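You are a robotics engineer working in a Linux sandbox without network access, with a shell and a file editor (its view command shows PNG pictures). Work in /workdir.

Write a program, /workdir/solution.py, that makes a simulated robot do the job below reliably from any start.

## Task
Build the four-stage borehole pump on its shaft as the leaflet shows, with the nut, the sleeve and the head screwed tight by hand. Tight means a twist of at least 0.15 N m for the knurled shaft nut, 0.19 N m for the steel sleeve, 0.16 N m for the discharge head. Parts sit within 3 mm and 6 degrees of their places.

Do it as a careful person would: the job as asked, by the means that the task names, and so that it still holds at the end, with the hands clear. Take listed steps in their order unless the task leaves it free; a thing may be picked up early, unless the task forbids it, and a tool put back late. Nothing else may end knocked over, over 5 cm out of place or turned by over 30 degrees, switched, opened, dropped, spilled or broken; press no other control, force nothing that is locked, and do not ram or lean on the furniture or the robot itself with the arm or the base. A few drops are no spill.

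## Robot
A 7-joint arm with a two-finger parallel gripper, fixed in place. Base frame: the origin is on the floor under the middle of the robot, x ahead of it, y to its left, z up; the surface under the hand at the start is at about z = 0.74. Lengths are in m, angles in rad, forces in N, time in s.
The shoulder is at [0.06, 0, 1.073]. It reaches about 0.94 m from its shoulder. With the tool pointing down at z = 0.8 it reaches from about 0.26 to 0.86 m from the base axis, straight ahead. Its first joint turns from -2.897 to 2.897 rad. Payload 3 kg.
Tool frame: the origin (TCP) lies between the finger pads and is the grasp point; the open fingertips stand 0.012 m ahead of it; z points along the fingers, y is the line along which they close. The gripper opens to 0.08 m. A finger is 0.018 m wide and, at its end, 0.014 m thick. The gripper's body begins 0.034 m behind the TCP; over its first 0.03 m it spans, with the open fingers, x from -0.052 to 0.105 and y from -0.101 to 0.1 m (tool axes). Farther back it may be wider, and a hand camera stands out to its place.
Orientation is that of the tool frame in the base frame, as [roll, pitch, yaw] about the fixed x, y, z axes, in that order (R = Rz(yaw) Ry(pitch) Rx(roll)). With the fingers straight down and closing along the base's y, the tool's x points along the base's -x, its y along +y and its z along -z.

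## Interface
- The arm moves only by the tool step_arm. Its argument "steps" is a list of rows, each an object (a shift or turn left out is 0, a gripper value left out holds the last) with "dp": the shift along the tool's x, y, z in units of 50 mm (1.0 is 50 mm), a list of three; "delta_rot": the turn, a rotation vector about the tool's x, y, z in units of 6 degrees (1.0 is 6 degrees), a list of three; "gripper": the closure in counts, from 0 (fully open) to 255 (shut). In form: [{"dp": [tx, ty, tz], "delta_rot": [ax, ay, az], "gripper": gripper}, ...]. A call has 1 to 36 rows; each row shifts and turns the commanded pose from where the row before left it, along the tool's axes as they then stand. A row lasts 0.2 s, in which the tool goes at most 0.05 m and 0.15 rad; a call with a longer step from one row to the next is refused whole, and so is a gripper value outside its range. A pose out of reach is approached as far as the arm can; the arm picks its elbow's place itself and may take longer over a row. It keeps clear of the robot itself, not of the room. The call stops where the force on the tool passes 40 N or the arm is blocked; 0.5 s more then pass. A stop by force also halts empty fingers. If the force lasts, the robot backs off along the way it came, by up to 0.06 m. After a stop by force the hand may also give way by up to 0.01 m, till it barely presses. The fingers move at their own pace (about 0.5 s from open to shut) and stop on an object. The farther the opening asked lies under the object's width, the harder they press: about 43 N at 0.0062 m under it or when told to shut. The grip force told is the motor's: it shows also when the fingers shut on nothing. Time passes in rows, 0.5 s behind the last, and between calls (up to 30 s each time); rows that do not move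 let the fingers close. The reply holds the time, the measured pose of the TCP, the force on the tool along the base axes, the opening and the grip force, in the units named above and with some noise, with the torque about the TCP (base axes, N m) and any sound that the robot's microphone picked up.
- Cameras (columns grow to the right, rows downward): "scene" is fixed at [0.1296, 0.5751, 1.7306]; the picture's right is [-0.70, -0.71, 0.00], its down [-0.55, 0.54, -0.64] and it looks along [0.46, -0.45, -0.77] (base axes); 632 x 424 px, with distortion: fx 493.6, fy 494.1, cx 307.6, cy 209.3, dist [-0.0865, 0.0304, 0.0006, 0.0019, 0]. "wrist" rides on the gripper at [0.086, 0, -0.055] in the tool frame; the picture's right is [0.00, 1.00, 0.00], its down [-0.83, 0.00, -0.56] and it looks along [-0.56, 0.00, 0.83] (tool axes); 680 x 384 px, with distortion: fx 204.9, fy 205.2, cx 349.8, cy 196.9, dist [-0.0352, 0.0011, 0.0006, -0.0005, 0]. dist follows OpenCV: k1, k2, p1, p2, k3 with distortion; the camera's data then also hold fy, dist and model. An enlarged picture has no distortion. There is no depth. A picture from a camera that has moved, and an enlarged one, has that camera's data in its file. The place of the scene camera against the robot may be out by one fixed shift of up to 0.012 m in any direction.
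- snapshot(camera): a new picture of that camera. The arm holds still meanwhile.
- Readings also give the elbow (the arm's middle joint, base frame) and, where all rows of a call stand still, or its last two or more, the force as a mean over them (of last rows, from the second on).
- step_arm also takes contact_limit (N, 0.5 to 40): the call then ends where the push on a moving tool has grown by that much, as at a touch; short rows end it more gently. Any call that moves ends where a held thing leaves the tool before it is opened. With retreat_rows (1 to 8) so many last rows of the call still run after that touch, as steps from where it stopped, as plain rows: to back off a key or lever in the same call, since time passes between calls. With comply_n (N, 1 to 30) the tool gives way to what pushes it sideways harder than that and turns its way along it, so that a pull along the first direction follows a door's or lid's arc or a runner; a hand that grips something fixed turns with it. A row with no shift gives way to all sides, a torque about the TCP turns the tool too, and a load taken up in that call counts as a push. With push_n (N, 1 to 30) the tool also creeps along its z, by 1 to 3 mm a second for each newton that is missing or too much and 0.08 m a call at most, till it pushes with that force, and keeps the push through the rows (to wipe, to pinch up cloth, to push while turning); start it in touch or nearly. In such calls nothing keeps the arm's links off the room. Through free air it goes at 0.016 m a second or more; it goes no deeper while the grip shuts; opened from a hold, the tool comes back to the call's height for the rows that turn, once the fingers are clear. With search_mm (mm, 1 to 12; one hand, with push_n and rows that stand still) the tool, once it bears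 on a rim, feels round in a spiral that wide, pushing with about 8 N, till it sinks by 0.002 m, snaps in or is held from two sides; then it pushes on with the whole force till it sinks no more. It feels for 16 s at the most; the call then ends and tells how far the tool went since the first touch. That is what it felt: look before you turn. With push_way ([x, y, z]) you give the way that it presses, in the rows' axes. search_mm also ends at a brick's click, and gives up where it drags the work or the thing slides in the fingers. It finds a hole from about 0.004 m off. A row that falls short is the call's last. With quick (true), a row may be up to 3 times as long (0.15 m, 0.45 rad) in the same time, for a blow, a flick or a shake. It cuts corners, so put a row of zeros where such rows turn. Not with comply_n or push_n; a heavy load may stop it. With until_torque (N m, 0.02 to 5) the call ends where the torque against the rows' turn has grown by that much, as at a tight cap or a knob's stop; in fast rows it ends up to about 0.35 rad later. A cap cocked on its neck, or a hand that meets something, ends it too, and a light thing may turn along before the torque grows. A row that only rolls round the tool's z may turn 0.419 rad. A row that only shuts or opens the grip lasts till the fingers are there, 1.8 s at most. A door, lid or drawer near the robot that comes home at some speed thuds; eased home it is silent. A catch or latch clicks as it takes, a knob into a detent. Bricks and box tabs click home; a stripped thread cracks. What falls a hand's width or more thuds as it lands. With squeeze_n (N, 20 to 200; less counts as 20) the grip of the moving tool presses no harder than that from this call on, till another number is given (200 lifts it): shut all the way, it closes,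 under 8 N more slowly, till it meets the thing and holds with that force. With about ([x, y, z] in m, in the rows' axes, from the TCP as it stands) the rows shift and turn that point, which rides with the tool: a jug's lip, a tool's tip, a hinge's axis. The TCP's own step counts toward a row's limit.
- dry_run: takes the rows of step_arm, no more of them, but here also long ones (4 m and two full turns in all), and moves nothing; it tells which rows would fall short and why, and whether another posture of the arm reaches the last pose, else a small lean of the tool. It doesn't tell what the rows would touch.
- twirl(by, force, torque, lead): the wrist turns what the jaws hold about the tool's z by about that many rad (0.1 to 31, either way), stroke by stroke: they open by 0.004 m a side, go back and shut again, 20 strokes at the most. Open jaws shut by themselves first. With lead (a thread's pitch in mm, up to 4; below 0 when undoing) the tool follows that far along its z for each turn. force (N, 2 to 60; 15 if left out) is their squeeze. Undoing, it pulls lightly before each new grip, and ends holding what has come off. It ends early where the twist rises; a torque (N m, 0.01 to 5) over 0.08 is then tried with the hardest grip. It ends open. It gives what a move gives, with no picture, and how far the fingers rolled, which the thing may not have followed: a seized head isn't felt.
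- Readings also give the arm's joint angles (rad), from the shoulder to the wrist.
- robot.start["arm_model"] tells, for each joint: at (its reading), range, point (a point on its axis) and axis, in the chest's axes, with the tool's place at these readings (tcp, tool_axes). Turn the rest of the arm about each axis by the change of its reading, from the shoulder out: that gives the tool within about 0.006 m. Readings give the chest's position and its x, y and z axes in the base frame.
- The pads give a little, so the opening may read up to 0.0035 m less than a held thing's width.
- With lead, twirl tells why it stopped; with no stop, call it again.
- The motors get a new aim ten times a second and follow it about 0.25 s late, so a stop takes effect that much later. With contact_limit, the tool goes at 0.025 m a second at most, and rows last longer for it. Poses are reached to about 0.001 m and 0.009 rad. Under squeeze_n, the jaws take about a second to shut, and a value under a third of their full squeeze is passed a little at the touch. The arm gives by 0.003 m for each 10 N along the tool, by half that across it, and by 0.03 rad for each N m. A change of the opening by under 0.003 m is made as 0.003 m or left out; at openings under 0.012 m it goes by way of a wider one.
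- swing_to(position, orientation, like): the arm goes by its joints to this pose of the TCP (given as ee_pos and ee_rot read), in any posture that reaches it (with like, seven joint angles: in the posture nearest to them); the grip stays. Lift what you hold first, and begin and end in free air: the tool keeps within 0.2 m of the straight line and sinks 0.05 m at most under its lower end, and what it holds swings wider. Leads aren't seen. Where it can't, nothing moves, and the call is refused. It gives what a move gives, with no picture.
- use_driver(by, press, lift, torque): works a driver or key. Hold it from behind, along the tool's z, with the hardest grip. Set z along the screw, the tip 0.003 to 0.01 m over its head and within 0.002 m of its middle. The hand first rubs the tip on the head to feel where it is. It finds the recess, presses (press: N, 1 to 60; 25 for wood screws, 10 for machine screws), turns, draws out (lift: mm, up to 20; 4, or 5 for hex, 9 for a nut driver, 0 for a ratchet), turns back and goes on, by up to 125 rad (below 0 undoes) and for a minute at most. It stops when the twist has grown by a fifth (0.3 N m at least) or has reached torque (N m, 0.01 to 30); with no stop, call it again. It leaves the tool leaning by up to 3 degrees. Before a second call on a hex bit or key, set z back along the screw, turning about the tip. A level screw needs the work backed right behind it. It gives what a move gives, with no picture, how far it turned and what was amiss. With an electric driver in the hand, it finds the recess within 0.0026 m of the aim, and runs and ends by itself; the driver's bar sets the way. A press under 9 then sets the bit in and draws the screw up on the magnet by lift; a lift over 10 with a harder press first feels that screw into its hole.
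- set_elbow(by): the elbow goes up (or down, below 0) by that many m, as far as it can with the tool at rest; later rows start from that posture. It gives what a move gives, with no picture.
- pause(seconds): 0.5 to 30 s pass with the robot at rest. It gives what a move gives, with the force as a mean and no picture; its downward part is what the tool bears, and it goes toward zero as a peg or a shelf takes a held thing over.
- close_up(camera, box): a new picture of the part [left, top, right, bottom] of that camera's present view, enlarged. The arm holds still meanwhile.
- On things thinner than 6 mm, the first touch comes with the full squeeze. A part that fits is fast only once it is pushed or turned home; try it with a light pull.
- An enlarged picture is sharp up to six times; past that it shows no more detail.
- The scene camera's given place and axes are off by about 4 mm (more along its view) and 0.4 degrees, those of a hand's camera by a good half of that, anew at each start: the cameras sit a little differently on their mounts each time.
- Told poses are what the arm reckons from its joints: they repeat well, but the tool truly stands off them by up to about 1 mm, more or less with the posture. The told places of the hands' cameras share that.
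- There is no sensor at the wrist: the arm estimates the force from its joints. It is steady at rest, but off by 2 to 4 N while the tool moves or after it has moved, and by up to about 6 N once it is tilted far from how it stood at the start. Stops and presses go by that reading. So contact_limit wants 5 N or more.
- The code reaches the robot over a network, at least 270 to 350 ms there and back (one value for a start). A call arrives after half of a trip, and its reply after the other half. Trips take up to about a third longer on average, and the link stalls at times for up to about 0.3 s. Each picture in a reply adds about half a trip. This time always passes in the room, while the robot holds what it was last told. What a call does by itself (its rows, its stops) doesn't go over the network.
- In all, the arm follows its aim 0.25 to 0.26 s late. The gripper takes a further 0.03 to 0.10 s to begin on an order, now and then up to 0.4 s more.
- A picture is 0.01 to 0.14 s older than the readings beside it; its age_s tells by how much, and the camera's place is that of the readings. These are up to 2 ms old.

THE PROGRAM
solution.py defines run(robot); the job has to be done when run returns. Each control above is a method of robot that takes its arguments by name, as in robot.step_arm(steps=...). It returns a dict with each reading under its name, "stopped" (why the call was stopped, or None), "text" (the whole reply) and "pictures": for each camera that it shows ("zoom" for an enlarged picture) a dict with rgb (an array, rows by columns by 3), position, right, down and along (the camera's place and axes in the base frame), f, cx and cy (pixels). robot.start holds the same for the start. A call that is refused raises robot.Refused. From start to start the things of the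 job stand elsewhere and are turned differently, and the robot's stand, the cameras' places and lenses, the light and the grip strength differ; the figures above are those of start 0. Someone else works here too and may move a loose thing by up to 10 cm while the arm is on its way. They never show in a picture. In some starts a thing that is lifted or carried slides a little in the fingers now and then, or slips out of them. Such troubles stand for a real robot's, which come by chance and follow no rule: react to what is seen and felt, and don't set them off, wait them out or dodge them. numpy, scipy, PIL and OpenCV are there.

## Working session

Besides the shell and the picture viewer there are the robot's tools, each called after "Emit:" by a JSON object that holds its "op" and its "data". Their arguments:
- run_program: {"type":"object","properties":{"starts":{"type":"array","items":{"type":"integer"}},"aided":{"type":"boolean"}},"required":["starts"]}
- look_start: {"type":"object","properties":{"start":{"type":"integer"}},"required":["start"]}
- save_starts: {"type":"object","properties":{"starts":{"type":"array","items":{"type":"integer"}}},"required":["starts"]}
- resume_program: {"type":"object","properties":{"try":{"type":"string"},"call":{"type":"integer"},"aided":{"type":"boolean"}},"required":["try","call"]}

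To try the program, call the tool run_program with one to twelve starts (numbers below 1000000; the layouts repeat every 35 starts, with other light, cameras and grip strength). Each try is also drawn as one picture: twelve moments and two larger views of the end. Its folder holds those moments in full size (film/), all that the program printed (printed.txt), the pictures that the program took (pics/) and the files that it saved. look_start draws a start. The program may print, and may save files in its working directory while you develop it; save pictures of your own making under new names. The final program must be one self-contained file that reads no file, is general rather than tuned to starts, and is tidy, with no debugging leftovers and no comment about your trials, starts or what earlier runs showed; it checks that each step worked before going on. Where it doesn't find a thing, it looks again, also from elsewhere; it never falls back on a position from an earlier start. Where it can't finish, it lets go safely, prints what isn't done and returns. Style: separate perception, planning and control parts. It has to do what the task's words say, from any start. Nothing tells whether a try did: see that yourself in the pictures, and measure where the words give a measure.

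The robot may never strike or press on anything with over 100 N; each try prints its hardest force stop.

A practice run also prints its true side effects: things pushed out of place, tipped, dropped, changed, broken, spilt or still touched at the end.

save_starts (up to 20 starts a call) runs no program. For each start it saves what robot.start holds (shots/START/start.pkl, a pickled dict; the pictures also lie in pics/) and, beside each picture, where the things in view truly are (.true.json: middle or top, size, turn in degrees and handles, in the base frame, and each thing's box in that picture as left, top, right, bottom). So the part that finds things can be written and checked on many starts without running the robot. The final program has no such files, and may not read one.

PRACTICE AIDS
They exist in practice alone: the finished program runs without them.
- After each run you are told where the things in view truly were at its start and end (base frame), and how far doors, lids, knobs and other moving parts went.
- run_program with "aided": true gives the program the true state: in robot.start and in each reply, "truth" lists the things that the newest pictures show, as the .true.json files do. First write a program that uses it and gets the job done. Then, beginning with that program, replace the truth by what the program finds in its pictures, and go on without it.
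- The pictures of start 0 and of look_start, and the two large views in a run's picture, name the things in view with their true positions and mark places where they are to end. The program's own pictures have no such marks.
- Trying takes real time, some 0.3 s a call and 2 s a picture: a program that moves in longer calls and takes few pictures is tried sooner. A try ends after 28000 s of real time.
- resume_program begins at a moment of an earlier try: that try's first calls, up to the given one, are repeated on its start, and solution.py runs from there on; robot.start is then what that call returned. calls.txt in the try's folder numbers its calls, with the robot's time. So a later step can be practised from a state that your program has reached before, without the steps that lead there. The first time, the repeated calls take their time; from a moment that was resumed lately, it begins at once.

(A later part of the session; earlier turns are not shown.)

```bash
cd /workdir; ls dev dev/src dev/exp; wc -l dev/src/*; cat dev/src/80_job.py
```

```text
dev:
benches.pkl
brief.sh
build.py
cam.py
core0.py
dbg.py
exp
lib.py
mont.py
src
src_v1
sub.py
x0.py
x1.py

dev/exp:
flip.py
head1.py
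head2.py
head3.py
nut.py
tip.py
unflip.py

dev/src:
10_head.py
20_shapes.py
30_fit.py
35_hand.py
40_survey.py
50_measure.py
60_plan.py
70_arm.py
80_job.py
   88 dev/src/10_head.py
  213 dev/src/20_shapes.py
  140 dev/src/30_fit.py
   18 dev/src/35_hand.py
  288 dev/src/40_survey.py
  142 dev/src/50_measure.py
  318 dev/src/60_plan.py
  151 dev/src/70_arm.py
  492 dev/src/80_job.py
 1850 total


# ======================================================================================
# The job
# ======================================================================================

@dataclass(frozen=True)
class Step:
    """One step of the leaflet. Heights are those of the part's foot over the bench, in mm:
    where it belongs, where it meets what guides it, and from where on it may be let go.
    A screwed part has a `thread` of that length and is tightened with `torque`. A `loose`
    part only stands on the one below, and can be pushed aside or off."""
    kind: Kind
    home: float
    gate: float
    caught: float
    thread: float = 0.0
    pitch: float = 0.0
    torque: float = 0.0
    loose: bool = False

    def over_home(self, pose):
        return (pose.p[2] - over_bench(self.home)) / MM

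    def is_placed(self, pose, axis):
        """Whether the part is home, or on its thread."""
        return (self.over_home(pose) < self.thread + 2.2 and lean_of(pose.R) < 4 * DEG
                and gap(pose.p, axis.p) < 0.0016)


STAGES = [step for foot in (53, 75, 97, 119)
          for step in (Step(IMPELLER, foot + 1, 154, 147), Step(BOWL, foot, max(foot + 24, 120), foot + 100))]
BUSH_STEP = Step(BUSH, 142, 154, 148)
NUT_STEP = Step(NUT, 153.3, 166, 162, thread=5.7, pitch=1.0, torque=0.28)
SEAT_STEP = Step(SEAT, 140.7, 146, 144, loose=True)
VALVE_STEP = Step(VALVE, 173, 180, 176, loose=True)
SLEEVE_STEP = Step(SLEEVE, 45, 180, 53, thread=4.5, pitch=1.5, torque=0.4)
HEAD_STEP = Step(HEAD, 178.8, 188, 185.5, thread=4.5, pitch=1.5, torque=0.35)
STEPS = STAGES + [BUSH_STEP, NUT_STEP, SEAT_STEP, VALVE_STEP, SLEEVE_STEP, HEAD_STEP]

PALM_CLEAR_Z = SHAFT_TOP - 0.029
LOOK_ALIKES = (HEAD, VALVE, NUT)
CARRYING_PACE = 0.7
TRIES_PER_STEP = 8


def over_bench(millimetres):
    return TABLE_Z + millimetres * MM


class Builder:
    def __init__(self, robot):
        self.arm = Arm(robot)
        self.bench = None
        self.axis = None
        self.surveys = 0
        self.sleeve_top = None
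        self.done = 0
        self.to_undo = []

    # ---- getting about ----

    def crossing(self, goal, height=None):
        """The way across the bench to over a goal; none is needed for a goal straight above or below."""
        arm, terms = self.arm, arm_terms(goal)
        if gap(goal.p, arm.pose.p) < 0.015 and np.abs(terms - arm.terms)[3:].max() < 0.2:
            return []
        return plan_crossing(self.bench, arm.terms, terms, arm.load, height)

    def go(self, goal, height=None, opening=None):
        """Goes up, across and down to a pose."""
        arm, way = self.arm, self.crossing(goal, height)
        pace = CARRYING_PACE if arm.load else 1.0
        if way:
            if not arm.is_at(way[0]):
                arm.move(way[0], pace)
            arm.move(way[-1], pace, opening, via=way[1:-1])
        if not way or not arm.is_at(goal, 0.004):
            arm.move(goal, pace, opening)

    def look_from(self, viewpoint):
        """Takes the empty, open hand to a pose high over the bench."""
        self.go(viewpoint, opening=0.08)
        if self.arm.straighten():
            self.go(viewpoint)

    def first_in_reach(self, tools):
        """The index of the first of these poses that the arm can be brought to; None if none."""
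        for index, tool in enumerate(itertools.islice(tools, 30)):
            if self.arm.reaches(self.crossing(backed_off(tool)) + [backed_off(tool), tool]):
                return index
        return None

    # ---- getting to know the bench ----

    def find_pump(self):
        """Finds the stand, measures its shaft and calibrates the wrist camera on it."""
        scene = self.arm.scene()
        for rough in self.stand_guesses(scene):
            self.go(tool_over(rough - 0.06 * unit(rough - SHOULDER), 1.08), 1.08, opening=0.08)
            wide = self.arm.snapshot()
            rough = find_stand(Patch(wide, rough, 0.3))
            if rough is None:
                continue
            stand, quality = locate_stand(self.arm.close_up(rough + 0.03 * UP, 0.1), rough)
            log("stand", stand.p, heading(stand.R[:, 0]), quality)  #dbg
            if quality > 0.5 and self.measure_shaft(stand):
                self.bench.leaflet = find_leaflet([scene, wide], self.bench.stand)
                log("leaflet", self.bench.leaflet and self.bench.leaflet.p)  #dbg
                return
        raise Trouble("the pump stand was not found")

    def stand_guesses(self, scene):
        """Where to look for the stand: where the scene camera sees it, then all along the bench."""
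        sight = scene.pose.R[:, 2]
        middle = scene.pose.p + sight * (TABLE_Z - scene.pose.p[2]) / sight[2]
        seen = find_stand(Patch(scene, middle, 0.45))
        if seen is not None:
            yield seen
        for turn in (0, 0.4, -0.4, 0.8, -0.8):
            yield tool_pose(heading(middle - SHOULDER) + turn, 0.58, TABLE_Z).p

    def measure_shaft(self, stand):
        views = []
        for roll in (-1.57, 0, 1.57, 3.14):
            self.go(tool_over(stand.p, SHAFT_TOP + 0.045, roll), SHAFT_TOP + 0.045)
            views += [self.arm.close_up(stand.p + 0.03 * UP, 0.075),
                      self.arm.close_up(stand.at_height(SHAFT_TOP - 0.012).p, 0.018)]
        stand, mount, quality = calibrate(views, stand)
        log("calib", stand.p, heading(stand.R[:, 0]), mount, quality)  #dbg
        if quality < GOOD_FIT:
            return False
        self.arm.mount = mount
        self.axis = standing_at(stand.p, shaft_yaw(views, stand))
        log("hex", heading(self.axis.R[:, 0]) / DEG)  #dbg
        self.bench = Bench(stand, None)
        return True

    def survey(self, enough=lambda: False):
        """Looks over the bench from several places, other ones each time."""
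        away = heading(self.bench.stand.p - SHOULDER)
        shift = (0, 0.17, -0.17, 0.55, -0.4)[self.surveys % 5]
        self.surveys += 1
        for turn, radius in ((0, 0.68), (0.42, 0.68), (0.5, 0.42), (0, 0.38), (-0.5, 0.42), (-0.42, 0.68)):
            self.look_from(tool_pose(away + turn + shift, radius, 1.06))
            self.bench.update(self.arm.snapshot())
            if enough():
                break
        log("survey", [(t.kind.name.split()[-1], *t.centre[:2].round(3).tolist()) for t in self.bench.things])  #dbg

    # ---- finding a part ----

    def candidates(self, kind):
        things = [t for t in self.bench.things if t.kind is kind and gap(t.centre, SHOULDER) < 0.95]
        return sorted(things, key=lambda t: gap(t.centre, self.bench.stand.p))

    def sight(self, kind, first=None):
        """Finds a part of this kind and measures its pose from above."""
        for _ in range(5):
            if not self.candidates(kind):
                self.survey(enough=lambda: self.candidates(kind))
            things = self.candidates(kind)
            if not things and kind in LOOK_ALIKES:
                things = [t for other in LOOK_ALIKES for t in self.candidates(other)]
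            if not things:
                continue
            thing = first if first in things else next(
                (t for t in things if next(plan_grasps(self.bench, t, self.arm.roll, True), None)), things[0])
            thing = self.examine(thing)
            if thing and thing.kind is kind:
                return thing
        raise Trouble(f"no {kind.name} was found")

    def examine(self, thing):
        """Looks closely at a thing and records what is really there."""
        far = gap(thing.centre, SHOULDER) > 0.74
        roll = np.clip(self.arm.roll, -0.6, 0.6) if far else np.clip(self.arm.roll, -1.2, 2.4)
        self.look_from(tool_over(thing.centre, TRAVEL_Z, roll))
        found = self.identify(thing)
        if found is None:
            self.bench.forget(thing)
            self.bench.update(self.arm.snapshot())
            nearby = [t for t in self.candidates(thing.kind) if gap(t.centre, thing.centre) < 0.015]
            found = self.identify(nearby[0]) if nearby else None
            for unconfirmed in nearby:
                self.bench.forget(unconfirmed)
        if found:
            found = self.right_way_round(found)
            self.bench.forget(thing)
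            self.bench.note(found)
        return found

    def identify(self, thing):
        shape = thing.kind.shape
        view = self.arm.close_up(thing.centre, max(shape.radius, shape.height / 2) + 0.022)
        others = [k for k in LOOK_ALIKES if k is not thing.kind] if thing.kind in LOOK_ALIKES else []
        return recognise(view, thing, [thing.kind] + others, 0.022)

    def either_end(self, kind):
        return kind.even and (kind is not SLEEVE or self.sleeve_top is None)

    def right_way_round(self, thing):
        """Gives a part whose ends look alike the ends that it is known to have, else the handy ones."""
        axis = thing.pose.R[:, 2]
        if thing.kind is SLEEVE and self.sleeve_top is not None and abs(axis @ self.sleeve_top) < 0.5:
            self.sleeve_top = None
        top = UP if self.either_end(thing.kind) else self.sleeve_top
        return thing.turned_over() if thing.kind.even and axis @ top < 0 else thing

    def note_sleeve_top(self, load):
        """Remembers where the sleeve's top end points as it leaves the fingers."""
        if load.kind is SLEEVE and self.sleeve_top is not None:
            self.sleeve_top = (self.arm.pose @ load.pose).R[:, 2]

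    # ---- handling a part ----

    def pick(self, thing):
        """Takes a thing from the bench; tells whether it is held upright and straight."""
        kind, shape = thing.kind, thing.kind.shape
        grasps, trial = itertools.tee(plan_grasps(self.bench, thing, self.arm.roll, self.either_end(kind)))
        index = self.first_in_reach(grasp.tool for grasp in trial)
        if index is None:
            raise Trouble(f"there is no way to grasp the {kind.name}")
        grasp = next(itertools.islice(grasps, index, None))
        log("  grasp", arm_terms(grasp.tool), grasp.straight, round(grasp.opening, 3), round(grasp.cost, 1))  #dbg
        self.go(backed_off(grasp.tool), opening=grasp.opening)
        view = self.arm.close_up(thing.centre, max(shape.radius, shape.height / 2) + 0.012)
        pose, quality = locate_near(view, thing, 0.006)
        log("  hover", (pose.p - thing.pose.p)[:2] / MM, round(quality, 2))  #dbg
        if quality < GOOD_FIT:
            raise Trouble(f"the {kind.name} is no longer where it was")
        tool = pose @ thing.pose.inverse() @ grasp.tool
        thing.pose = pose
        if not self.arm.feel(tool, limit=8):
            raise Trouble(f"the hand touched something on its way to the {kind.name}")
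        if not self.arm.grip(thing, grasp.width):
            self.arm.release()
            raise Trouble(f"the fingers missed the {kind.name}")
        self.bench.forget(thing)
        return grasp.straight

    def measure_load(self):
        """Measures how the held part really sits between the fingers; tells whether that worked."""
        arm, shape = self.arm, self.arm.load.kind.shape
        thing = arm.load.moved(arm.pose)
        view = arm.close_up(thing.centre, max(shape.radius, shape.height / 2) + 0.016)
        pose, quality = locate_in_hand(view, arm.pose, thing)
        found = arm.pose.inverse() @ pose
        log("  in hand", (found.p - arm.load.pose.p) / MM, rotvec(found.R @ arm.load.pose.R.T) / DEG, round(quality, 2))  #dbg
        if quality > 0.45:
            arm.load = Thing(thing.kind, found)
        return quality > 0.45

    def set_down(self):
        """Puts the held part on a free place, as nearly upright as it can, and lets go of it."""
        arm, kind = self.arm, self.arm.load.kind
        for _ in range(2):
            tools, trial = itertools.tee(
                plan_set_down(self.bench, arm.load, self.either_end(kind), arm.load.moved(arm.pose).centre, arm.roll))
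            index = self.first_in_reach(trial)
            if index is None:
                raise Trouble(f"there is no place to put the {kind.name} down")
            tool = next(itertools.islice(tools, index, None))
            log("  set down", arm_terms(tool), round(lean_of((tool @ arm.load.pose).R) / DEG))  #dbg
            self.go(tool.shifted(0.025 * UP))
            before = arm.load
            self.measure_load()
            if np.abs(arm.load.outline() - before.outline()).max() < 0.003:
                break
        arm.feel(tool.shifted(-0.001 * UP), limit=8)
        thing = arm.load.moved(arm.pose)
        self.note_sleeve_top(arm.load)
        arm.release()
        arm.move(backed_off(arm.pose), pace=0.4)
        lean = kind.comes_to_rest(lean_of(thing.pose.R))
        thing.pose = resting_at(kind.shape, thing.centre, heading(thing.pose.R[:, 2]), lean)
        self.bench.note(thing)
        return thing

    def fetch(self, kind):
        """Gets a part of this kind into the hand, upright and straight."""
        thing = None
        for _ in range(6):
            if self.pick(self.sight(kind, first=thing)):
                return
            thing = self.set_down()
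        raise Trouble(f"the {kind.name} could not be stood upright")

    # ---- working on the pump ----

    def mount(self, step):
        """Guides the held part onto the pump and lets go of it."""
        arm, kind = self.arm, step.kind
        above = max(self.bench.stack_top, SHAFT_TOP) + 0.012
        axis = plan_mounting(self.axis.at_height(above), arm.load, arm.roll)
        for _ in range(4):
            self.go(axis @ arm.load.pose.inverse())
            if not self.measure_load() or lean_of(DOWN @ arm.load.pose.R) > 8 * DEG:
                raise Trouble(f"the {kind.name} sits askew in the fingers")
            tool = axis @ arm.load.pose.inverse()
            drop = tool.p[2] - above
            arm.settle(tool.shifted(-0.008 * UP))
            gate = tool.at_height(over_bench(step.gate + 1.5) + drop)
            if arm.feel(gate):
                arm.settle(gate)
                arm.feel(tool.at_height(max(over_bench(step.home - 0.5) + drop, PALM_CLEAR_Z)), limit=12)
            log("  foot at", (arm.pose.p[2] - drop - TABLE_Z) / MM)  #dbg
            if arm.pose.p[2] - drop < over_bench(step.caught):
                return arm.release()
            arm.feel(tool, limit=15)
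        raise Trouble(f"the {kind.name} does not go onto the pump")

    def look_on_pump(self, step, highest):
        """The pose of the step's part on the pump, its foot at most so high; None if not there."""
        shape, home, highest = step.kind.shape, over_bench(step.home), over_bench(highest)
        height = max(highest + shape.height, SHAFT_TOP, self.bench.stack_top) + 0.04
        near = gap(self.arm.pose.p, self.axis.p) < 0.02
        self.go(tool_over(self.axis.p, height, self.arm.roll), height if near else max(height, TRAVEL_Z))
        view = self.arm.close_up(self.axis.at_height((home + highest) / 2 + 0.7 * shape.height).p,
                                 shape.radius + 0.02 + 0.3 * (highest - home))
        pose, quality = locate_on_pump(view, step.kind, self.axis, 0.005 * step.loose, home - 0.003, highest)
        log("  on pump", (pose.p - self.axis.at_height(home).p) / MM, lean_of(pose.R) / DEG, round(quality, 2))  #dbg
        return pose if quality > GOOD_FIT else None

    def inspect(self, step, anywhere=False):
        """Looks for the step's part about its place, and higher up where it may have stuck."""
        heights = [step.home + step.thread + 6, max(step.gate, 166) + 2]
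        for highest in heights[::-1] if anywhere else heights:
            pose = self.look_on_pump(step, highest)
            if pose is not None:
                return pose
        return None

    def take_position(self, kind, pose):
        """Brings the open fingers round a part on the pump, in line with the shaft."""
        tool = tool_over(self.axis.p, pose.p[2] + kind.grip_height, np.clip(self.arm.roll, -1.2, 2.4))
        if tool.p[2] < PALM_CLEAR_Z:
            raise Trouble(f"the {kind.name} is stuck where the fingers cannot reach it")
        self.go(tool.shifted(0.025 * UP), tool.p[2] + 0.025, opening=kind.width + 0.016)
        self.arm.feel(tool, limit=8)
        self.arm.settle(tool, tolerance=0.0006)

    def screw_tight(self, step, pose):
        """Turns a part till it is seen to be home and felt to be tight. Tells whether it came
        tight, or only spins in its place."""
        spins = 0
        for _ in range(7):
            self.take_position(step.kind, pose)
            at_home = step.over_home(pose) < 1
            tight = self.arm.twirl(by=31, force=40 if at_home else 15, torque=step.torque, lead=step.pitch)
            pose = self.inspect(step)
            if pose is None:
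                break
            if tight and step.over_home(pose) < 1:
                return True
            spins += at_home
            if spins == 2:
                return False
        raise Trouble(f"the {step.kind.name} does not go down its thread")

    def lift_off(self, kind, pose):
        """Shuts the fingers on a part on the pump and draws it up; tells whether it came."""
        arm = self.arm
        if not arm.grip(Thing(kind, pose), kind.width):
            raise Trouble(f"the fingers missed the {kind.name} on the pump")
        rise = max(self.bench.stack_top, SHAFT_TOP) + 0.012 - pose.p[2]
        if arm.feel(arm.pose.shifted(rise * UP), limit=15):
            return True
        arm.release()
        return False

    def take_off(self, step, pose):
        """Gets a part off the pump into the hand, unscrewing it where that is needed."""
        kind, arm = step.kind, self.arm
        for attempt in range(6):
            self.take_position(kind, pose)
            is_free = step is not SLEEVE_STEP and attempt == 0 or step.over_home(pose) > step.thread - 0.8
            if step.thread and (not is_free or attempt % 2):
                arm.twirl(by=-12, force=25, torque=3 * step.torque, lead=-step.pitch)
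                is_free = arm.opening < kind.width + 0.002
                pose = pose.at_height(arm.pose.p[2] - kind.grip_height)
            if (is_free or not step.thread) and self.lift_off(kind, pose):
                return
            pose = self.inspect(step)
            if pose is None:
                break
        raise Trouble(f"the {kind.name} does not come off the pump")

    def undo(self, step):
        """Takes the step's part off the pump again and puts it on the bench."""
        pose = self.inspect(step, anywhere=True)
        if pose is not None:
            self.take_off(step, pose)
            self.arm.load = self.right_way_round(self.arm.load.moved(self.arm.pose)).moved(self.arm.pose.inverse())
            self.set_down()

    def turn_sleeve_over(self):
        """The head finds no thread in this end of the sleeve: both have to come off again."""
        print("The head finds no thread in this end of the sleeve; the sleeve is turned over.")
        self.sleeve_top = -UP
        self.to_undo = [HEAD_STEP, SLEEVE_STEP]
        self.done = STEPS.index(SLEEVE_STEP)

    def loose_parts_stand(self):
        """Checks the loose parts that are on the pump by now, and goes back to one that is not."""
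        for index, step in enumerate(STEPS[:self.done]):
            if step.loose:
                pose = self.inspect(step)
                if pose is None or not step.is_placed(pose, self.axis):
                    self.done = index
                    return False
        return True

    def complete(self, step, look_first):
        """Does one step of the leaflet, or what is left of it, and checks it."""
        pose = self.inspect(step, anywhere=True) if look_first else None
        if look_first and pose is None and step in (VALVE_STEP, SLEEVE_STEP) and not self.loose_parts_stand():
            return
        if pose is None or not step.is_placed(pose, self.axis):
            if pose is None:
                self.fetch(step.kind)
            else:
                self.take_off(step, pose)
            self.mount(step)
            pose = self.inspect(step)
            if pose is None or not step.is_placed(pose, self.axis):
                raise Trouble(f"the {step.kind.name} is not in its place")
            if step is HEAD_STEP and step.over_home(pose) < step.thread / 2:
                return self.turn_sleeve_over()
        if step is SLEEVE_STEP: self.inspect(VALVE_STEP)  #dbg
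        if step.thread and not self.screw_tight(step, pose):
            if step is HEAD_STEP:
                return self.turn_sleeve_over()
            raise Trouble(f"the {step.kind.name} does not come tight")
        self.bench.stack_top = max(self.bench.stack_top, over_bench(step.home) + step.kind.shape.height)
        self.done += 1

    def empty_hand(self):
        """After a trouble: puts down what the fingers still hold, or looks where it has fallen."""
        load = self.arm.load
        if self.arm.still_holds():
            self.set_down()
        elif load:
            self.note_sleeve_top(load)
            self.survey()

    def assemble(self):
        troubles, reached, unsure = 0, self.done, False
        while self.done < len(STEPS):
            checkpoint(self, self.done)  #dbg
            try:
                self.empty_hand()
                if self.to_undo:
                    self.undo(self.to_undo[0])
                    del self.to_undo[0]
                else:
                    self.complete(STEPS[self.done], unsure)
                unsure = self.done < reached
            except Trouble as trouble:
                print(f"Step {self.done + 1}: {trouble}.")
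                troubles, unsure = troubles + 1, True
                if troubles == TRIES_PER_STEP:
                    raise
            if self.done > reached:
                troubles, reached = 0, self.done

    def withdraw(self):
        """Lets go of anything that is still held, on the bench, and lifts the hand clear."""
        arm = self.arm
        if arm.still_holds():
            try:
                self.set_down()
            except Trouble:
                arm.feel(arm.pose.at_height(TABLE_Z), limit=8)
                arm.release()
        self.go(arm.pose.at_height(max(arm.pose.p[2], 1.08)))


def run(robot):
    builder = Builder(robot)
    try:
        builder.find_pump()
        builder.survey()
        builder.assemble()
        print("The pump is built.")
    except Trouble as trouble:
        left = ", ".join(step.kind.name for step in STEPS[builder.done:])
        print(f"Stopped because {trouble}. Not done: {left}.")
    try:
        builder.withdraw()
    except Trouble as trouble:
        print(f"The hand could not be withdrawn: {trouble}.")
```

```bash
cd /workdir; cat dev/src/70_arm.py; cat dev/src/60_plan.py
```

```text
# ======================================================================================
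# Control
# ======================================================================================

ROWS_PER_CALL = 36


def rows_through(poses):
    return [{"dp": (s.p / 0.05).tolist(), "delta_rot": (rotvec(s.R) / (6 * DEG)).tolist()}
            for s in steps_between(poses)]


def gripper_counts(opening):
    return int(round(np.clip(255 * (1 - opening / 0.08), 0, 255)))


class Arm:
    """Moves the tool, works the fingers and takes pictures with the wrist camera.
    `load` is the thing in the fingers, with its pose in the tool's frame."""

    def __init__(self, robot):
        self.robot = robot
        self.mount = np.zeros(6)
        self.load = None
        self._read(robot.start)
        self._lens = self.snapshot()
        self._lens_pose = self.pose

    def _ask(self, control, **arguments):
        try:
            return getattr(self.robot, control)(**arguments)
        except self.robot.Refused as refusal:
            raise Trouble(f"the robot refused a call ({refusal})") from refusal

    def _read(self, reply):
        self.pose = Pose(np.array(reply["ee_pos"]), Rotation.from_euler("xyz", reply["ee_rot"]).as_matrix())
        self.opening, self.stopped = reply["opening"], reply["stopped"]
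        self.joints = np.array(reply["joint angles"])
        self.terms = arm_terms(self.pose)
        self.terms[5] = wrap(self.terms[5] + self.joints[6]) - self.joints[6]
        self.reply = reply; self.force = np.array(reply["force"])  #dbg
        if self.stopped or reply.get("heard"): log("   !", (self.stopped or "")[:70], reply.get("heard"), self.pose.p, self.force, self.opening)  #dbg
        if self.load and (self.opening < 0.004 or "left the tool" in (self.stopped or "")):
            raise Trouble(f"the {self.load.kind.name} slipped in the fingers")

    @property
    def roll(self):
        return self.terms[5]

    def _follow(self, goal, pace=1.0, opening=None, via=(), **options):
        rows = rows_through([self.pose] + path_along([self.terms, *map(arm_terms, [*via, goal])], pace))
        if opening is not None:
            rows[-min(len(rows), 6)]["gripper"] = gripper_counts(opening)
        for first in range(0, len(rows), ROWS_PER_CALL):
            self._read(self._ask("step_arm", steps=rows[first:first + ROWS_PER_CALL], **options))
            if self.stopped:
                break

    def is_at(self, goal, tolerance=0.006):
        miss = self.pose.inverse() @ goal
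        return np.linalg.norm(miss.p) < tolerance and np.linalg.norm(rotvec(miss.R)) < 10 * tolerance

    def move(self, goal, pace=1.0, opening=None, via=()):
        """Goes to a pose through free air."""
        self._follow(goal, pace, opening, via)
        if not self.stopped and not self.is_at(goal) and self.is_at(goal, 0.04):
            self._follow(goal, pace)
        if self.stopped or not self.is_at(goal):
            log("   short", self.terms, arm_terms(goal), self.reply["joint angles"])  #dbg
            raise Trouble("the arm did not get where it was sent")

    def reaches(self, goals):
        """Whether the joints allow a way through these poses."""
        path = path_along([self.terms, *map(arm_terms, goals)], 1.0)
        path = path[::-(len(path) // ROWS_PER_CALL + 1)][::-1]
        reply = self._ask("dry_run", steps=rows_through([self.pose] + path))
        if "would fall short" in reply: log("   dry", arm_terms(goals[-1]), reply["text"][:200])  #dbg
        return "would fall short" not in reply

    def straighten(self):
        """Brings the elbow back where it has wandered to the side; tells whether it had."""
        wandered = abs(self.joints[2]) > 0.7
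        if wandered:
            bearing, radius, z, _, _, roll = self.terms
            self.move(tool_pose(bearing, np.clip(radius, 0.45, 0.68), max(z, 1.08), roll=np.clip(roll, -1.2, 2.4)))
            self._read(self._ask("swing_to", position=self.pose.p.tolist(),
                                 orientation=Rotation.from_matrix(self.pose.R).as_euler("xyz").tolist(),
                                 like=[bearing, 0.1, 0, 2.0, 0, 1.0, -self.roll]))
            log("   swung", self.joints)  #dbg
        return wandered

    def settle(self, goal, tolerance=0.0004):
        """Goes to a pose and corrects the small miss that friction in the joints leaves."""
        for _ in range(5):
            self._follow(goal, pace=0.5)
            if self.stopped or (gap(self.pose.p, goal.p) < tolerance and self.is_at(goal, 0.0012)):
                break
        log("   settle", (self.pose.p - goal.p) / MM, rotvec(self.pose.R @ goal.R.T) / DEG)  #dbg

    def feel(self, goal, limit=10):
        """Goes slowly towards a pose and stops at a touch; tells whether it got there."""
        self._follow(goal, pace=0.4, contact_limit=limit)
        log("   feel", (self.pose.p - goal.p) / MM, self.force)  #dbg
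        return self.is_at(goal, 0.0025)

    def grip(self, thing, width):
        """Shuts the fingers on a thing; tells whether they hold something of this width."""
        self.load = None
        self._read(self._ask("step_arm", steps=[{"gripper": 255}], squeeze_n=thing.kind.squeeze))
        log("   grip", self.opening, self.reply["finger_force"])  #dbg
        if -0.005 < self.opening - width < 0.003:
            self.load = thing.moved(self.pose.inverse())
        return self.load is not None

    def still_holds(self):
        """Lets the fingers come to rest, and forgets the load if they are empty."""
        load, self.load = self.load, None
        if load:
            self._read(self._ask("step_arm", steps=[{"gripper": 255}]))
            self.load = load if self.opening > 0.004 else None
        return self.load is not None

    def release(self, margin=0.016):
        self.load = None
        self._read(self._ask("step_arm", steps=[{"gripper": gripper_counts(self.opening + margin)}]))

    def twirl(self, **options):
        """Turns what is between the fingers; tells whether the twist rose to the torque asked."""
        self._read(self._ask("twirl", **options))
        log("   twirl", self.pose.p, self.opening, self.reply.get("fingers rolled"), self.reply.get("strokes"))  #dbg
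        return "torque" in (self.stopped or "")

    def scene(self):
        return View(self._ask("snapshot", camera="scene")["pictures"]["scene"])

    def snapshot(self):
        picture = self._ask("snapshot", camera="wrist")["pictures"]["wrist"]
        return View(picture, self.mount, hand_screen(self.pose, self.opening))

    def close_up(self, point, radius):
        """An enlarged picture of what lies within `radius` of a point."""
        ball = point + radius * np.vstack([np.eye(3), -np.eye(3)])
        pixels = self._lens.project((self._lens_pose @ self.pose.inverse()).apply(ball))
        size = self._lens.size
        extent = size * np.clip((np.ptp(pixels, axis=0) / size).max(), 1 / 6, 1)
        corner = np.clip(pixels.mean(axis=0) - extent / 2, 0, size - extent)
        box = [int(v) for v in (*corner, *(corner + extent))]
        picture = self._ask("close_up", camera="wrist", box=box)["pictures"]["zoom"]
        return View(picture, self.mount, hand_screen(self.pose, self.opening))


# ======================================================================================
# Planning: reach, clearance, grasps, free places
# ======================================================================================

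DOWN = np.diag([-1.0, 1.0, -1.0])
ROLL_RANGE = (-1.75, 3.3)
UPPER_ARM, FOREARM, WRIST_OFFSET, FLANGE, LINK_RADIUS = 0.3266, 0.3928, 0.088, 0.2072, 0.056
WRIST_REACH = 0.714
TRAVEL_Z = 1.0
ROW_SHIFT, ROW_TURN = 0.042, 0.135


def tool_pose(bearing, radius, z, tilt_x=0.0, tilt_y=0.0, roll=0.0):
    """A tool pose in the arm's own terms: its place about the shoulder's vertical, its tilt
    about the outward and the sideways axis, and its roll (0: camera towards the robot)."""
    return Pose(np.array([*(SHOULDER + radius * level(bearing))[:2], z]),
                rot_z(bearing) @ rot([tilt_x, tilt_y, 0]) @ rot_z(roll) @ DOWN)


def arm_terms(pose):
    """The inverse of tool_pose."""
    bearing = heading(pose.p - SHOULDER)
    R = rot_z(-bearing) @ pose.R @ DOWN
    tilt = unit(np.cross(UP, R[:, 2])) * lean_of(R)
    middle = np.mean(ROLL_RANGE)
    roll = middle + wrap(heading((rot(-tilt) @ R)[:, 0]) - middle)
    return np.array([bearing, gap(pose.p, SHOULDER), pose.p[2], tilt[0], tilt[1], roll])


def path_along(corners, pace):
    """Poses, one a row, that ease the tool along a chain of arm terms."""
    fine = np.vstack([np.linspace(a, b, 8, endpoint=False) for a, b in zip(corners, corners[1:])] + [corners[-1]])
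    steps = steps_between([tool_pose(*terms) for terms in fine])
    rows = np.cumsum([0] + [max(np.linalg.norm(s.p) / ROW_SHIFT, np.linalg.norm(rotvec(s.R)) / ROW_TURN, 1e-9)
                            for s in steps]) / pace
    count = 1 if rows[-1] < 0.25 else int(rows[-1]) + 3
    speeds = np.minimum(np.minimum(np.arange(count) + 1, count - np.arange(count)), 3)
    return [tool_pose(*(np.interp(row, rows, column) for column in fine.T))
            for row in rows[-1] * np.cumsum(speeds) / speeds.sum()]


def steps_between(poses):
    return [a.inverse() @ b for a, b in zip(poses, poses[1:])]


def tool_over(point, z, roll=0.0):
    """The tool pointing down over a point, or as near to that as the arm reaches."""
    return tool_pose(heading(point - SHOULDER), np.clip(gap(point, SHOULDER), 0.32, 0.75), z, roll=roll)


def within_reach(pose):
    _, radius, _, _, _, roll = arm_terms(pose)
    flange = pose.p - FLANGE * pose.R[:, 2] - SHOULDER
    along = flange @ pose.R[:, 2]
    stretch = np.hypot(along, np.linalg.norm(flange - along * pose.R[:, 2]) - WRIST_OFFSET)
    return (stretch < WRIST_REACH and min(radius, gap(flange, np.zeros(2))) > 0.25
            and ROLL_RANGE[0] < roll < ROLL_RANGE[1])


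def box_points(low, high):
    """Points on the faces of a box, about a centimetre apart."""
    axes = [np.linspace(a, b, int((b - a) / 0.012) + 2) for a, b in zip(low, high)]
    grid = np.stack(np.meshgrid(*axes), axis=-1).reshape(-1, 3)
    return grid[(np.isclose(grid, low) | np.isclose(grid, high)).any(axis=1)]


PALM_POINTS = np.vstack([
    box_points([-0.027, -0.102, -0.055], [0.027, 0.102, -0.034]),
    box_points([-0.032, -0.102, -0.105], [0.032, 0.102, -0.06])[::2],
    box_points([0.07, -0.018, -0.085], [0.107, 0.018, -0.046]),
    box_points([0.035, -0.006, -0.11], [0.07, 0.006, -0.075]),
    box_points([-0.053, -0.03, -0.085], [-0.03, 0.03, -0.046])])
WRIST_POINTS = np.vstack([prism(Pose(-z * UP), 0.068, 0, sides=12) for z in (0.13, 0.17, 0.21, 0.25, 0.29)])
BODY_POINTS = np.vstack([PALM_POINTS, WRIST_POINTS])


def finger_points(opening):
    section = [(0, 0.012), (0.007, 0.012), (0.014, 0.012), (0.015, 0.003), (0.017, -0.006),
               (0.023, -0.014), (0.028, -0.023), (0, 0), (0, -0.01)]
    return np.array([[x, side * (opening / 2 + y), z]
                     for y, z in section for x in (-0.009, 0, 0.009) for side in (-1, 1)])


def forearm_points(tool):
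    """Middles of balls of LINK_RADIUS that cover the wrist's joints and the forearm, elbow up."""
    along = tool.R[:, 2]
    flange, elbow = tool.p - FLANGE * along, SHOULDER + UPPER_ARM * UP
    for _ in range(3):
        wrist = flange + WRIST_OFFSET * unit(np.cross(np.cross(along, elbow - flange), along))
        span = np.linalg.norm(wrist - SHOULDER)
        ahead = (wrist - SHOULDER) / span
        out = min((span ** 2 + UPPER_ARM ** 2 - FOREARM ** 2) / (2 * span), UPPER_ARM)
        elbow = SHOULDER + out * ahead + np.sqrt(UPPER_ARM ** 2 - out ** 2) * unit(UP - ahead[2] * ahead)
    back, side = unit(elbow - wrist), unit(np.cross(along, elbow - wrist))
    return np.array([wrist + a * back + b * side for a in (0, 0.05, 0.1, 0.16, 0.22) for b in (-0.08, -0.03, 0.03, 0.08)])


def distance_to_cylinder(points, pose, radius, height):
    x, y, z = ((points - pose.p) @ pose.R).T
    out, beyond = np.hypot(x, y) - radius, np.maximum(z - height, -z)
    return (np.hypot(np.maximum(out, 0), np.maximum(beyond, 0)) + np.minimum(np.maximum(out, beyond), 0)).min()


def distance_to_thing(points, thing):
    return distance_to_cylinder(points, thing.pose, thing.kind.shape.radius, thing.kind.shape.height)


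def clearance(bench, points, but=None):
    """The least distance from these points to the stand, the leaflet and the loose parts."""
    x, y, z = bench.stand.inverse().apply(points).T
    distances = [np.max([np.abs(x) - 0.055, np.abs(y) - 0.055, z - 0.011], axis=0).min(),
                 distance_to_cylinder(points, bench.stand, 0.036, 0.017),
                 distance_to_cylinder(points, bench.stand, 0.029, bench.stack_top - TABLE_Z),
                 distance_to_cylinder(points, bench.stand, 0.011, SHAFT_TOP - TABLE_Z)]
    if bench.leaflet:
        x, y, z = bench.leaflet.inverse().apply(points).T
        face = (z * LEAFLET_DEPTH - x * LEAFLET_HEIGHT) / np.hypot(LEAFLET_DEPTH, LEAFLET_HEIGHT)
        distances.append(np.max([face, np.abs(y) - LEAFLET_HALF_WIDTH, z - LEAFLET_HEIGHT], axis=0).min() - 0.008)
    middle = points.mean(axis=0)
    return min(distances + [distance_to_thing(points, t) for t in bench.things
                            if t is not but and gap(t.centre, middle) < 0.35])


def too_low_by(tool, opening=0.0):
    """How far the tool has to rise for fingertips, palm and wrist to keep clear of the bench."""
    lowest = min((points @ tool.R[2]).min() - margin for points, margin in (
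        (finger_points(opening), 0.002), (PALM_POINTS, 0.005), (WRIST_POINTS, 0.028)))
    return max(TABLE_Z - tool.p[2] - lowest, 0.0)


def arm_room(bench, tool):
    """The room that the wrist and the forearm have with the tool at this pose."""
    points = forearm_points(tool)
    return min(clearance(bench, points), points[:, 2].min() - TABLE_Z) - LINK_RADIUS


def hand_room(bench, tool, opening, thing):
    """The room that the hand has at this pose, about a thing; 0 where it would touch."""
    body, fingers = tool.apply(BODY_POINTS), tool.apply(finger_points(opening))
    near_thing = min(distance_to_cylinder(body, thing.pose @ Pose(z0 * MM * UP), max(r0, r1) * MM, (z1 - z0) * MM)
                     for z0, z1, r0, r1, _ in thing.kind.shape.bodies)
    if too_low_by(tool, opening) > 1e-6 or near_thing < 0.0025:
        return 0.0
    return min(clearance(bench, np.vstack([body, fingers]), but=thing), arm_room(bench, tool) - 0.03 * lean_of(DOWN @ tool.R))


def backed_off(tool):
    """Where the tool comes from on its way to a grasp, and goes to after it."""
    return tool.shifted(0.03 * UP - 0.025 * tool.R[:, 2])


def skyline(bench, points, margin):
    """The height of what may stand under these points, or within `margin` of that."""
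    heights = np.full(len(points), TABLE_Z + 2 * HEAD_SHAPE.radius)
    towers = [(bench.stand.p, max(bench.stack_top, SHAFT_TOP))] + [
        (t.centre, t.outline()[:, 2].max()) for t in bench.things if t.kind is SLEEVE]
    for middle, top in towers:
        over = np.linalg.norm((points - middle)[:, :2], axis=1) < SLEEVE_SHAPE.radius + margin
        heights = np.maximum(heights, top * over)
    if bench.leaflet:
        x, y, _ = bench.leaflet.inverse().apply(points).T
        face = TABLE_Z + LEAFLET_HEIGHT * np.minimum((x + margin) / LEAFLET_DEPTH, 1)
        heights = np.maximum(heights, face * (np.abs(y) < LEAFLET_HALF_WIDTH + margin))
    return heights


def passing_height(bench, tool, load):
    """The least height of the tool at which hand, load and forearm pass over everything."""
    hand = np.vstack([BODY_POINTS, finger_points(0.08)] + ([load.outline()] if load else []))
    return tool.p[2] + 0.011 + max((skyline(bench, points, size + 0.03) + size - points[:, 2]).max()
                                   for points, size in ((tool.apply(hand), 0), (forearm_points(tool), LINK_RADIUS)))


def plan_crossing(bench, start, goal, load, height=None):
    """Poses that lead across the bench, from over one set of arm terms to over another: at the
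    height given, else high with an empty hand and no higher than need be with a load."""
    terms = np.linspace(start, goal, len(path_along([start, goal], 0.5)) + 1)
    if height:
        heights = np.full(len(terms), height)
    else:
        heights = np.array([passing_height(bench, tool_pose(*t).at_height(0.9), load) for t in terms])
        heights = np.maximum(maximum_filter1d(heights, 3), 0 if load else TRAVEL_Z)
    heights[[0, -1]] = np.maximum(heights[[0, -1]], [start[2], goal[2]])
    terms[:, 2] = np.minimum(np.maximum.accumulate(heights), np.maximum.accumulate(heights[::-1])[::-1])
    return [tool_pose(*t) for t in terms]


def awkwardness(tool, roll):
    """How much the wrist has to do for a pose: rolling, and tilting, above all inwards."""
    _, _, _, tilt_x, tilt_y, needed = arm_terms(tool)
    return (0.1 * abs(needed - roll) + 0.4 * max(abs(needed - 0.6) - 1.8, 0)
            + 0.5 * np.hypot(tilt_x, tilt_y) + 0.6 * max(tilt_y, 0))


def ways_to_rest(load, either_end):
    """How a held thing can be put on the bench, the best way first: the cost, which grows with
    the lean that it will be left at, and the tool's pose for a place at the origin."""
    kind, axis, ways = load.kind, load.pose.R[:, 2], []
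    for rest in kind.rests:
        left_at = min(rest, 180 - rest) if either_end else rest
        most = kind.rights_itself if left_at == 0 else 10
        for slack, side in itertools.product(range(-most, most + 1, 5), (1, -1)):
            pitch = wrap(side * (rest + slack) * DEG - np.arctan2(-axis[0], -axis[2]))
            if abs(pitch) > 100 * DEG or not 0 <= rest + slack <= 180:
                continue
            R = DOWN @ rot([0, pitch, 0])
            part = load.moved(Pose(np.zeros(3), R))
            tool = Pose(-part.centre, R).at_height(TABLE_Z + kind.shape.depth_below(part.pose.R) - part.pose.p[2])
            fall = too_low_by(tool)
            if fall < min(0.012, 0.0005 * (kind.rights_itself + 2)):
                cost = 0.06 * left_at + 1.2 * abs(slack) / max(most, 5) + 0.5 * abs(pitch) + 100 * fall
                ways.append((cost, tool.shifted(fall * UP)))
    return sorted(ways, key=lambda way: way[0])


@dataclass
class Grasp:
    """A way to take a thing. Unless it is `straight`, it serves to turn or move the thing."""
    tool: Pose
    width: float
    opening: float
    straight: bool
    cost: float


def straight_grasps(thing):
    """Tool poses that take an upright thing along its axis; a hexagon by its flats."""
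    turns = np.arange(0, 360, 60 if thing.kind.hexagon else 15)
    return [thing.pose @ Pose(thing.kind.grip_height * UP, rot_z(turn * DEG) @ DOWN) for turn in turns]


def slanted_grasps(thing, either_end):
    """Tool poses that take a thing across its axis, each with the cost of what it leads to."""
    kind, axis = thing.kind, thing.pose.R[:, 2]
    frame = Pose(thing.pose.p, rot_z(heading(axis)) @ rot([0, lean_of(thing.pose.R), 0]))
    on_end = abs(axis[2]) > 0.95
    heights = [kind.grip_height] if thing.upright else np.array(kind.waists) * MM
    for height, pitch, spin in itertools.product(heights, range(-180, 180, 5), [0] if on_end else [0, -20, 20, -40, 40]):
        lever = 15 * abs(height - kind.shape.height / 2) * (kind is SLEEVE)
        for half_turn in (0,) if on_end else (0, 180):
            tool = frame @ Pose(height * UP, rot_z((spin + half_turn) * DEG) @ DOWN @ rot([0, pitch * DEG, 0]))
            lift = too_low_by(tool, 2 * kind.shape.radius + 0.018)
            off_pad = np.abs(lift * tool.R[2, ::2]) > ([0.003, 0.004] if thing.upright else [0.007, 0.0095])
            if tool.R[2, 2] > 0.01 or off_pad.any():
                continue
            tool = tool.shifted(lift * UP)
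            for outcome, _ in ways_to_rest(thing.moved(tool.inverse()), either_end)[:1]:
                for turn in range(0, 360, 15) if on_end else (0,):
                    about_axis = Pose(frame.p, rot_z(turn * DEG)) @ Pose(-frame.p)
                    yield about_axis @ tool, 2 + outcome + lever + 60 * lift + 1.5 * abs(tool.R[2, 1])


def plan_grasps(bench, thing, roll, either_end):
    """Yields the grasps that lie within reach with the hand clear, the best first."""
    kind = thing.kind
    width = kind.width if thing.upright else 2 * kind.shape.radius

    def with_room(choices, straight):
        found = []
        for tool, cost in sorted(((t, c + awkwardness(t, roll)) for t, c in choices), key=lambda c: c[1]):
            if len(found) == 12:
                break
            if not (within_reach(tool) and within_reach(tool.at_height(TRAVEL_Z))):
                continue
            for margin in (0.018, 0.010):
                room = min(hand_room(bench, pose, width + margin, thing) for pose in (tool, backed_off(tool)))
                if room > 0.003:
                    cramped = 120 * max(0.016 - room, 0) + 40 * (0.018 - margin)
                    found.append(Grasp(tool, width, width + margin, straight, cost + cramped))
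                    break
        return sorted(found, key=lambda grasp: grasp.cost)

    if thing.upright:
        yield from with_room([(tool, 0) for tool in straight_grasps(thing)], True)
    yield from with_room(slanted_grasps(thing, either_end), False)


def free_places(bench, near):
    """Bare places on the bench, the roomiest and handiest first."""
    away = heading(bench.stand.p - SHOULDER)
    places = np.array([tool_pose(away + a, r, TABLE_Z).p
                       for r in np.arange(0.42, 0.73, 0.025) for a in np.arange(-60, 61, 3) * DEG])
    rated = []
    for place, inside in zip(places, bench.edge_distance(places)):
        room = min(clearance(bench, place + np.outer([0.02, 0.1], UP)), inside - 0.03,
                   gap(place, bench.stand.p) - 0.1)
        if room > 0.04:
            far = max(gap(place, SHOULDER) - 0.56, 0)
            rated.append((gap(place, near) + 6 * max(0.13 - room, 0) + 3 * far, place))
    return [place for _, place in sorted(rated, key=lambda r: r[0])]


def plan_set_down(bench, load, either_end, near, roll):
    """Yields tool poses that put a held thing on a free place, as upright as it can be left."""
    places = free_places(bench, near)[:60]
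    for _, resting in ways_to_rest(load, either_end)[:4]:
        for place in places:
            tools = [Pose(place * [1, 1, 0], rot_z(heading(place - SHOULDER) + turn)) @ resting
                     for turn in np.arange(0, 360, 30) * DEG]
            outward = level(heading(place - SHOULDER))
            for tool in sorted(tools, key=lambda t: awkwardness(t, roll) + abs(t.R @ load.pose.R[:, 2] @ outward)):
                thing = load.moved(tool)
                if (within_reach(tool) and within_reach(tool.at_height(TRAVEL_Z))
                        and clearance(bench, thing.outline()) > 0.025
                        and min(clearance(bench, pose.apply(BODY_POINTS)) for pose in (tool, backed_off(tool))) > 0.02
                        and arm_room(bench, tool) > 0.03
                        and bench.edge_distance(tool.apply(-0.25 * UP[None]))[0] > 0):
                    yield tool


def plan_mounting(axis, load, roll):
    """The pose of the part on the pump's axis for which the tool needs to roll least."""
    step = 60 if load.kind is IMPELLER else 10
    poses = turned(axis, np.arange(0, 360, step) * DEG)
    wanted = np.clip(roll, -0.9, 2.4)
    return min(poses, key=lambda pose: abs(arm_terms(pose @ load.pose.inverse())[5] - wanted))
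```

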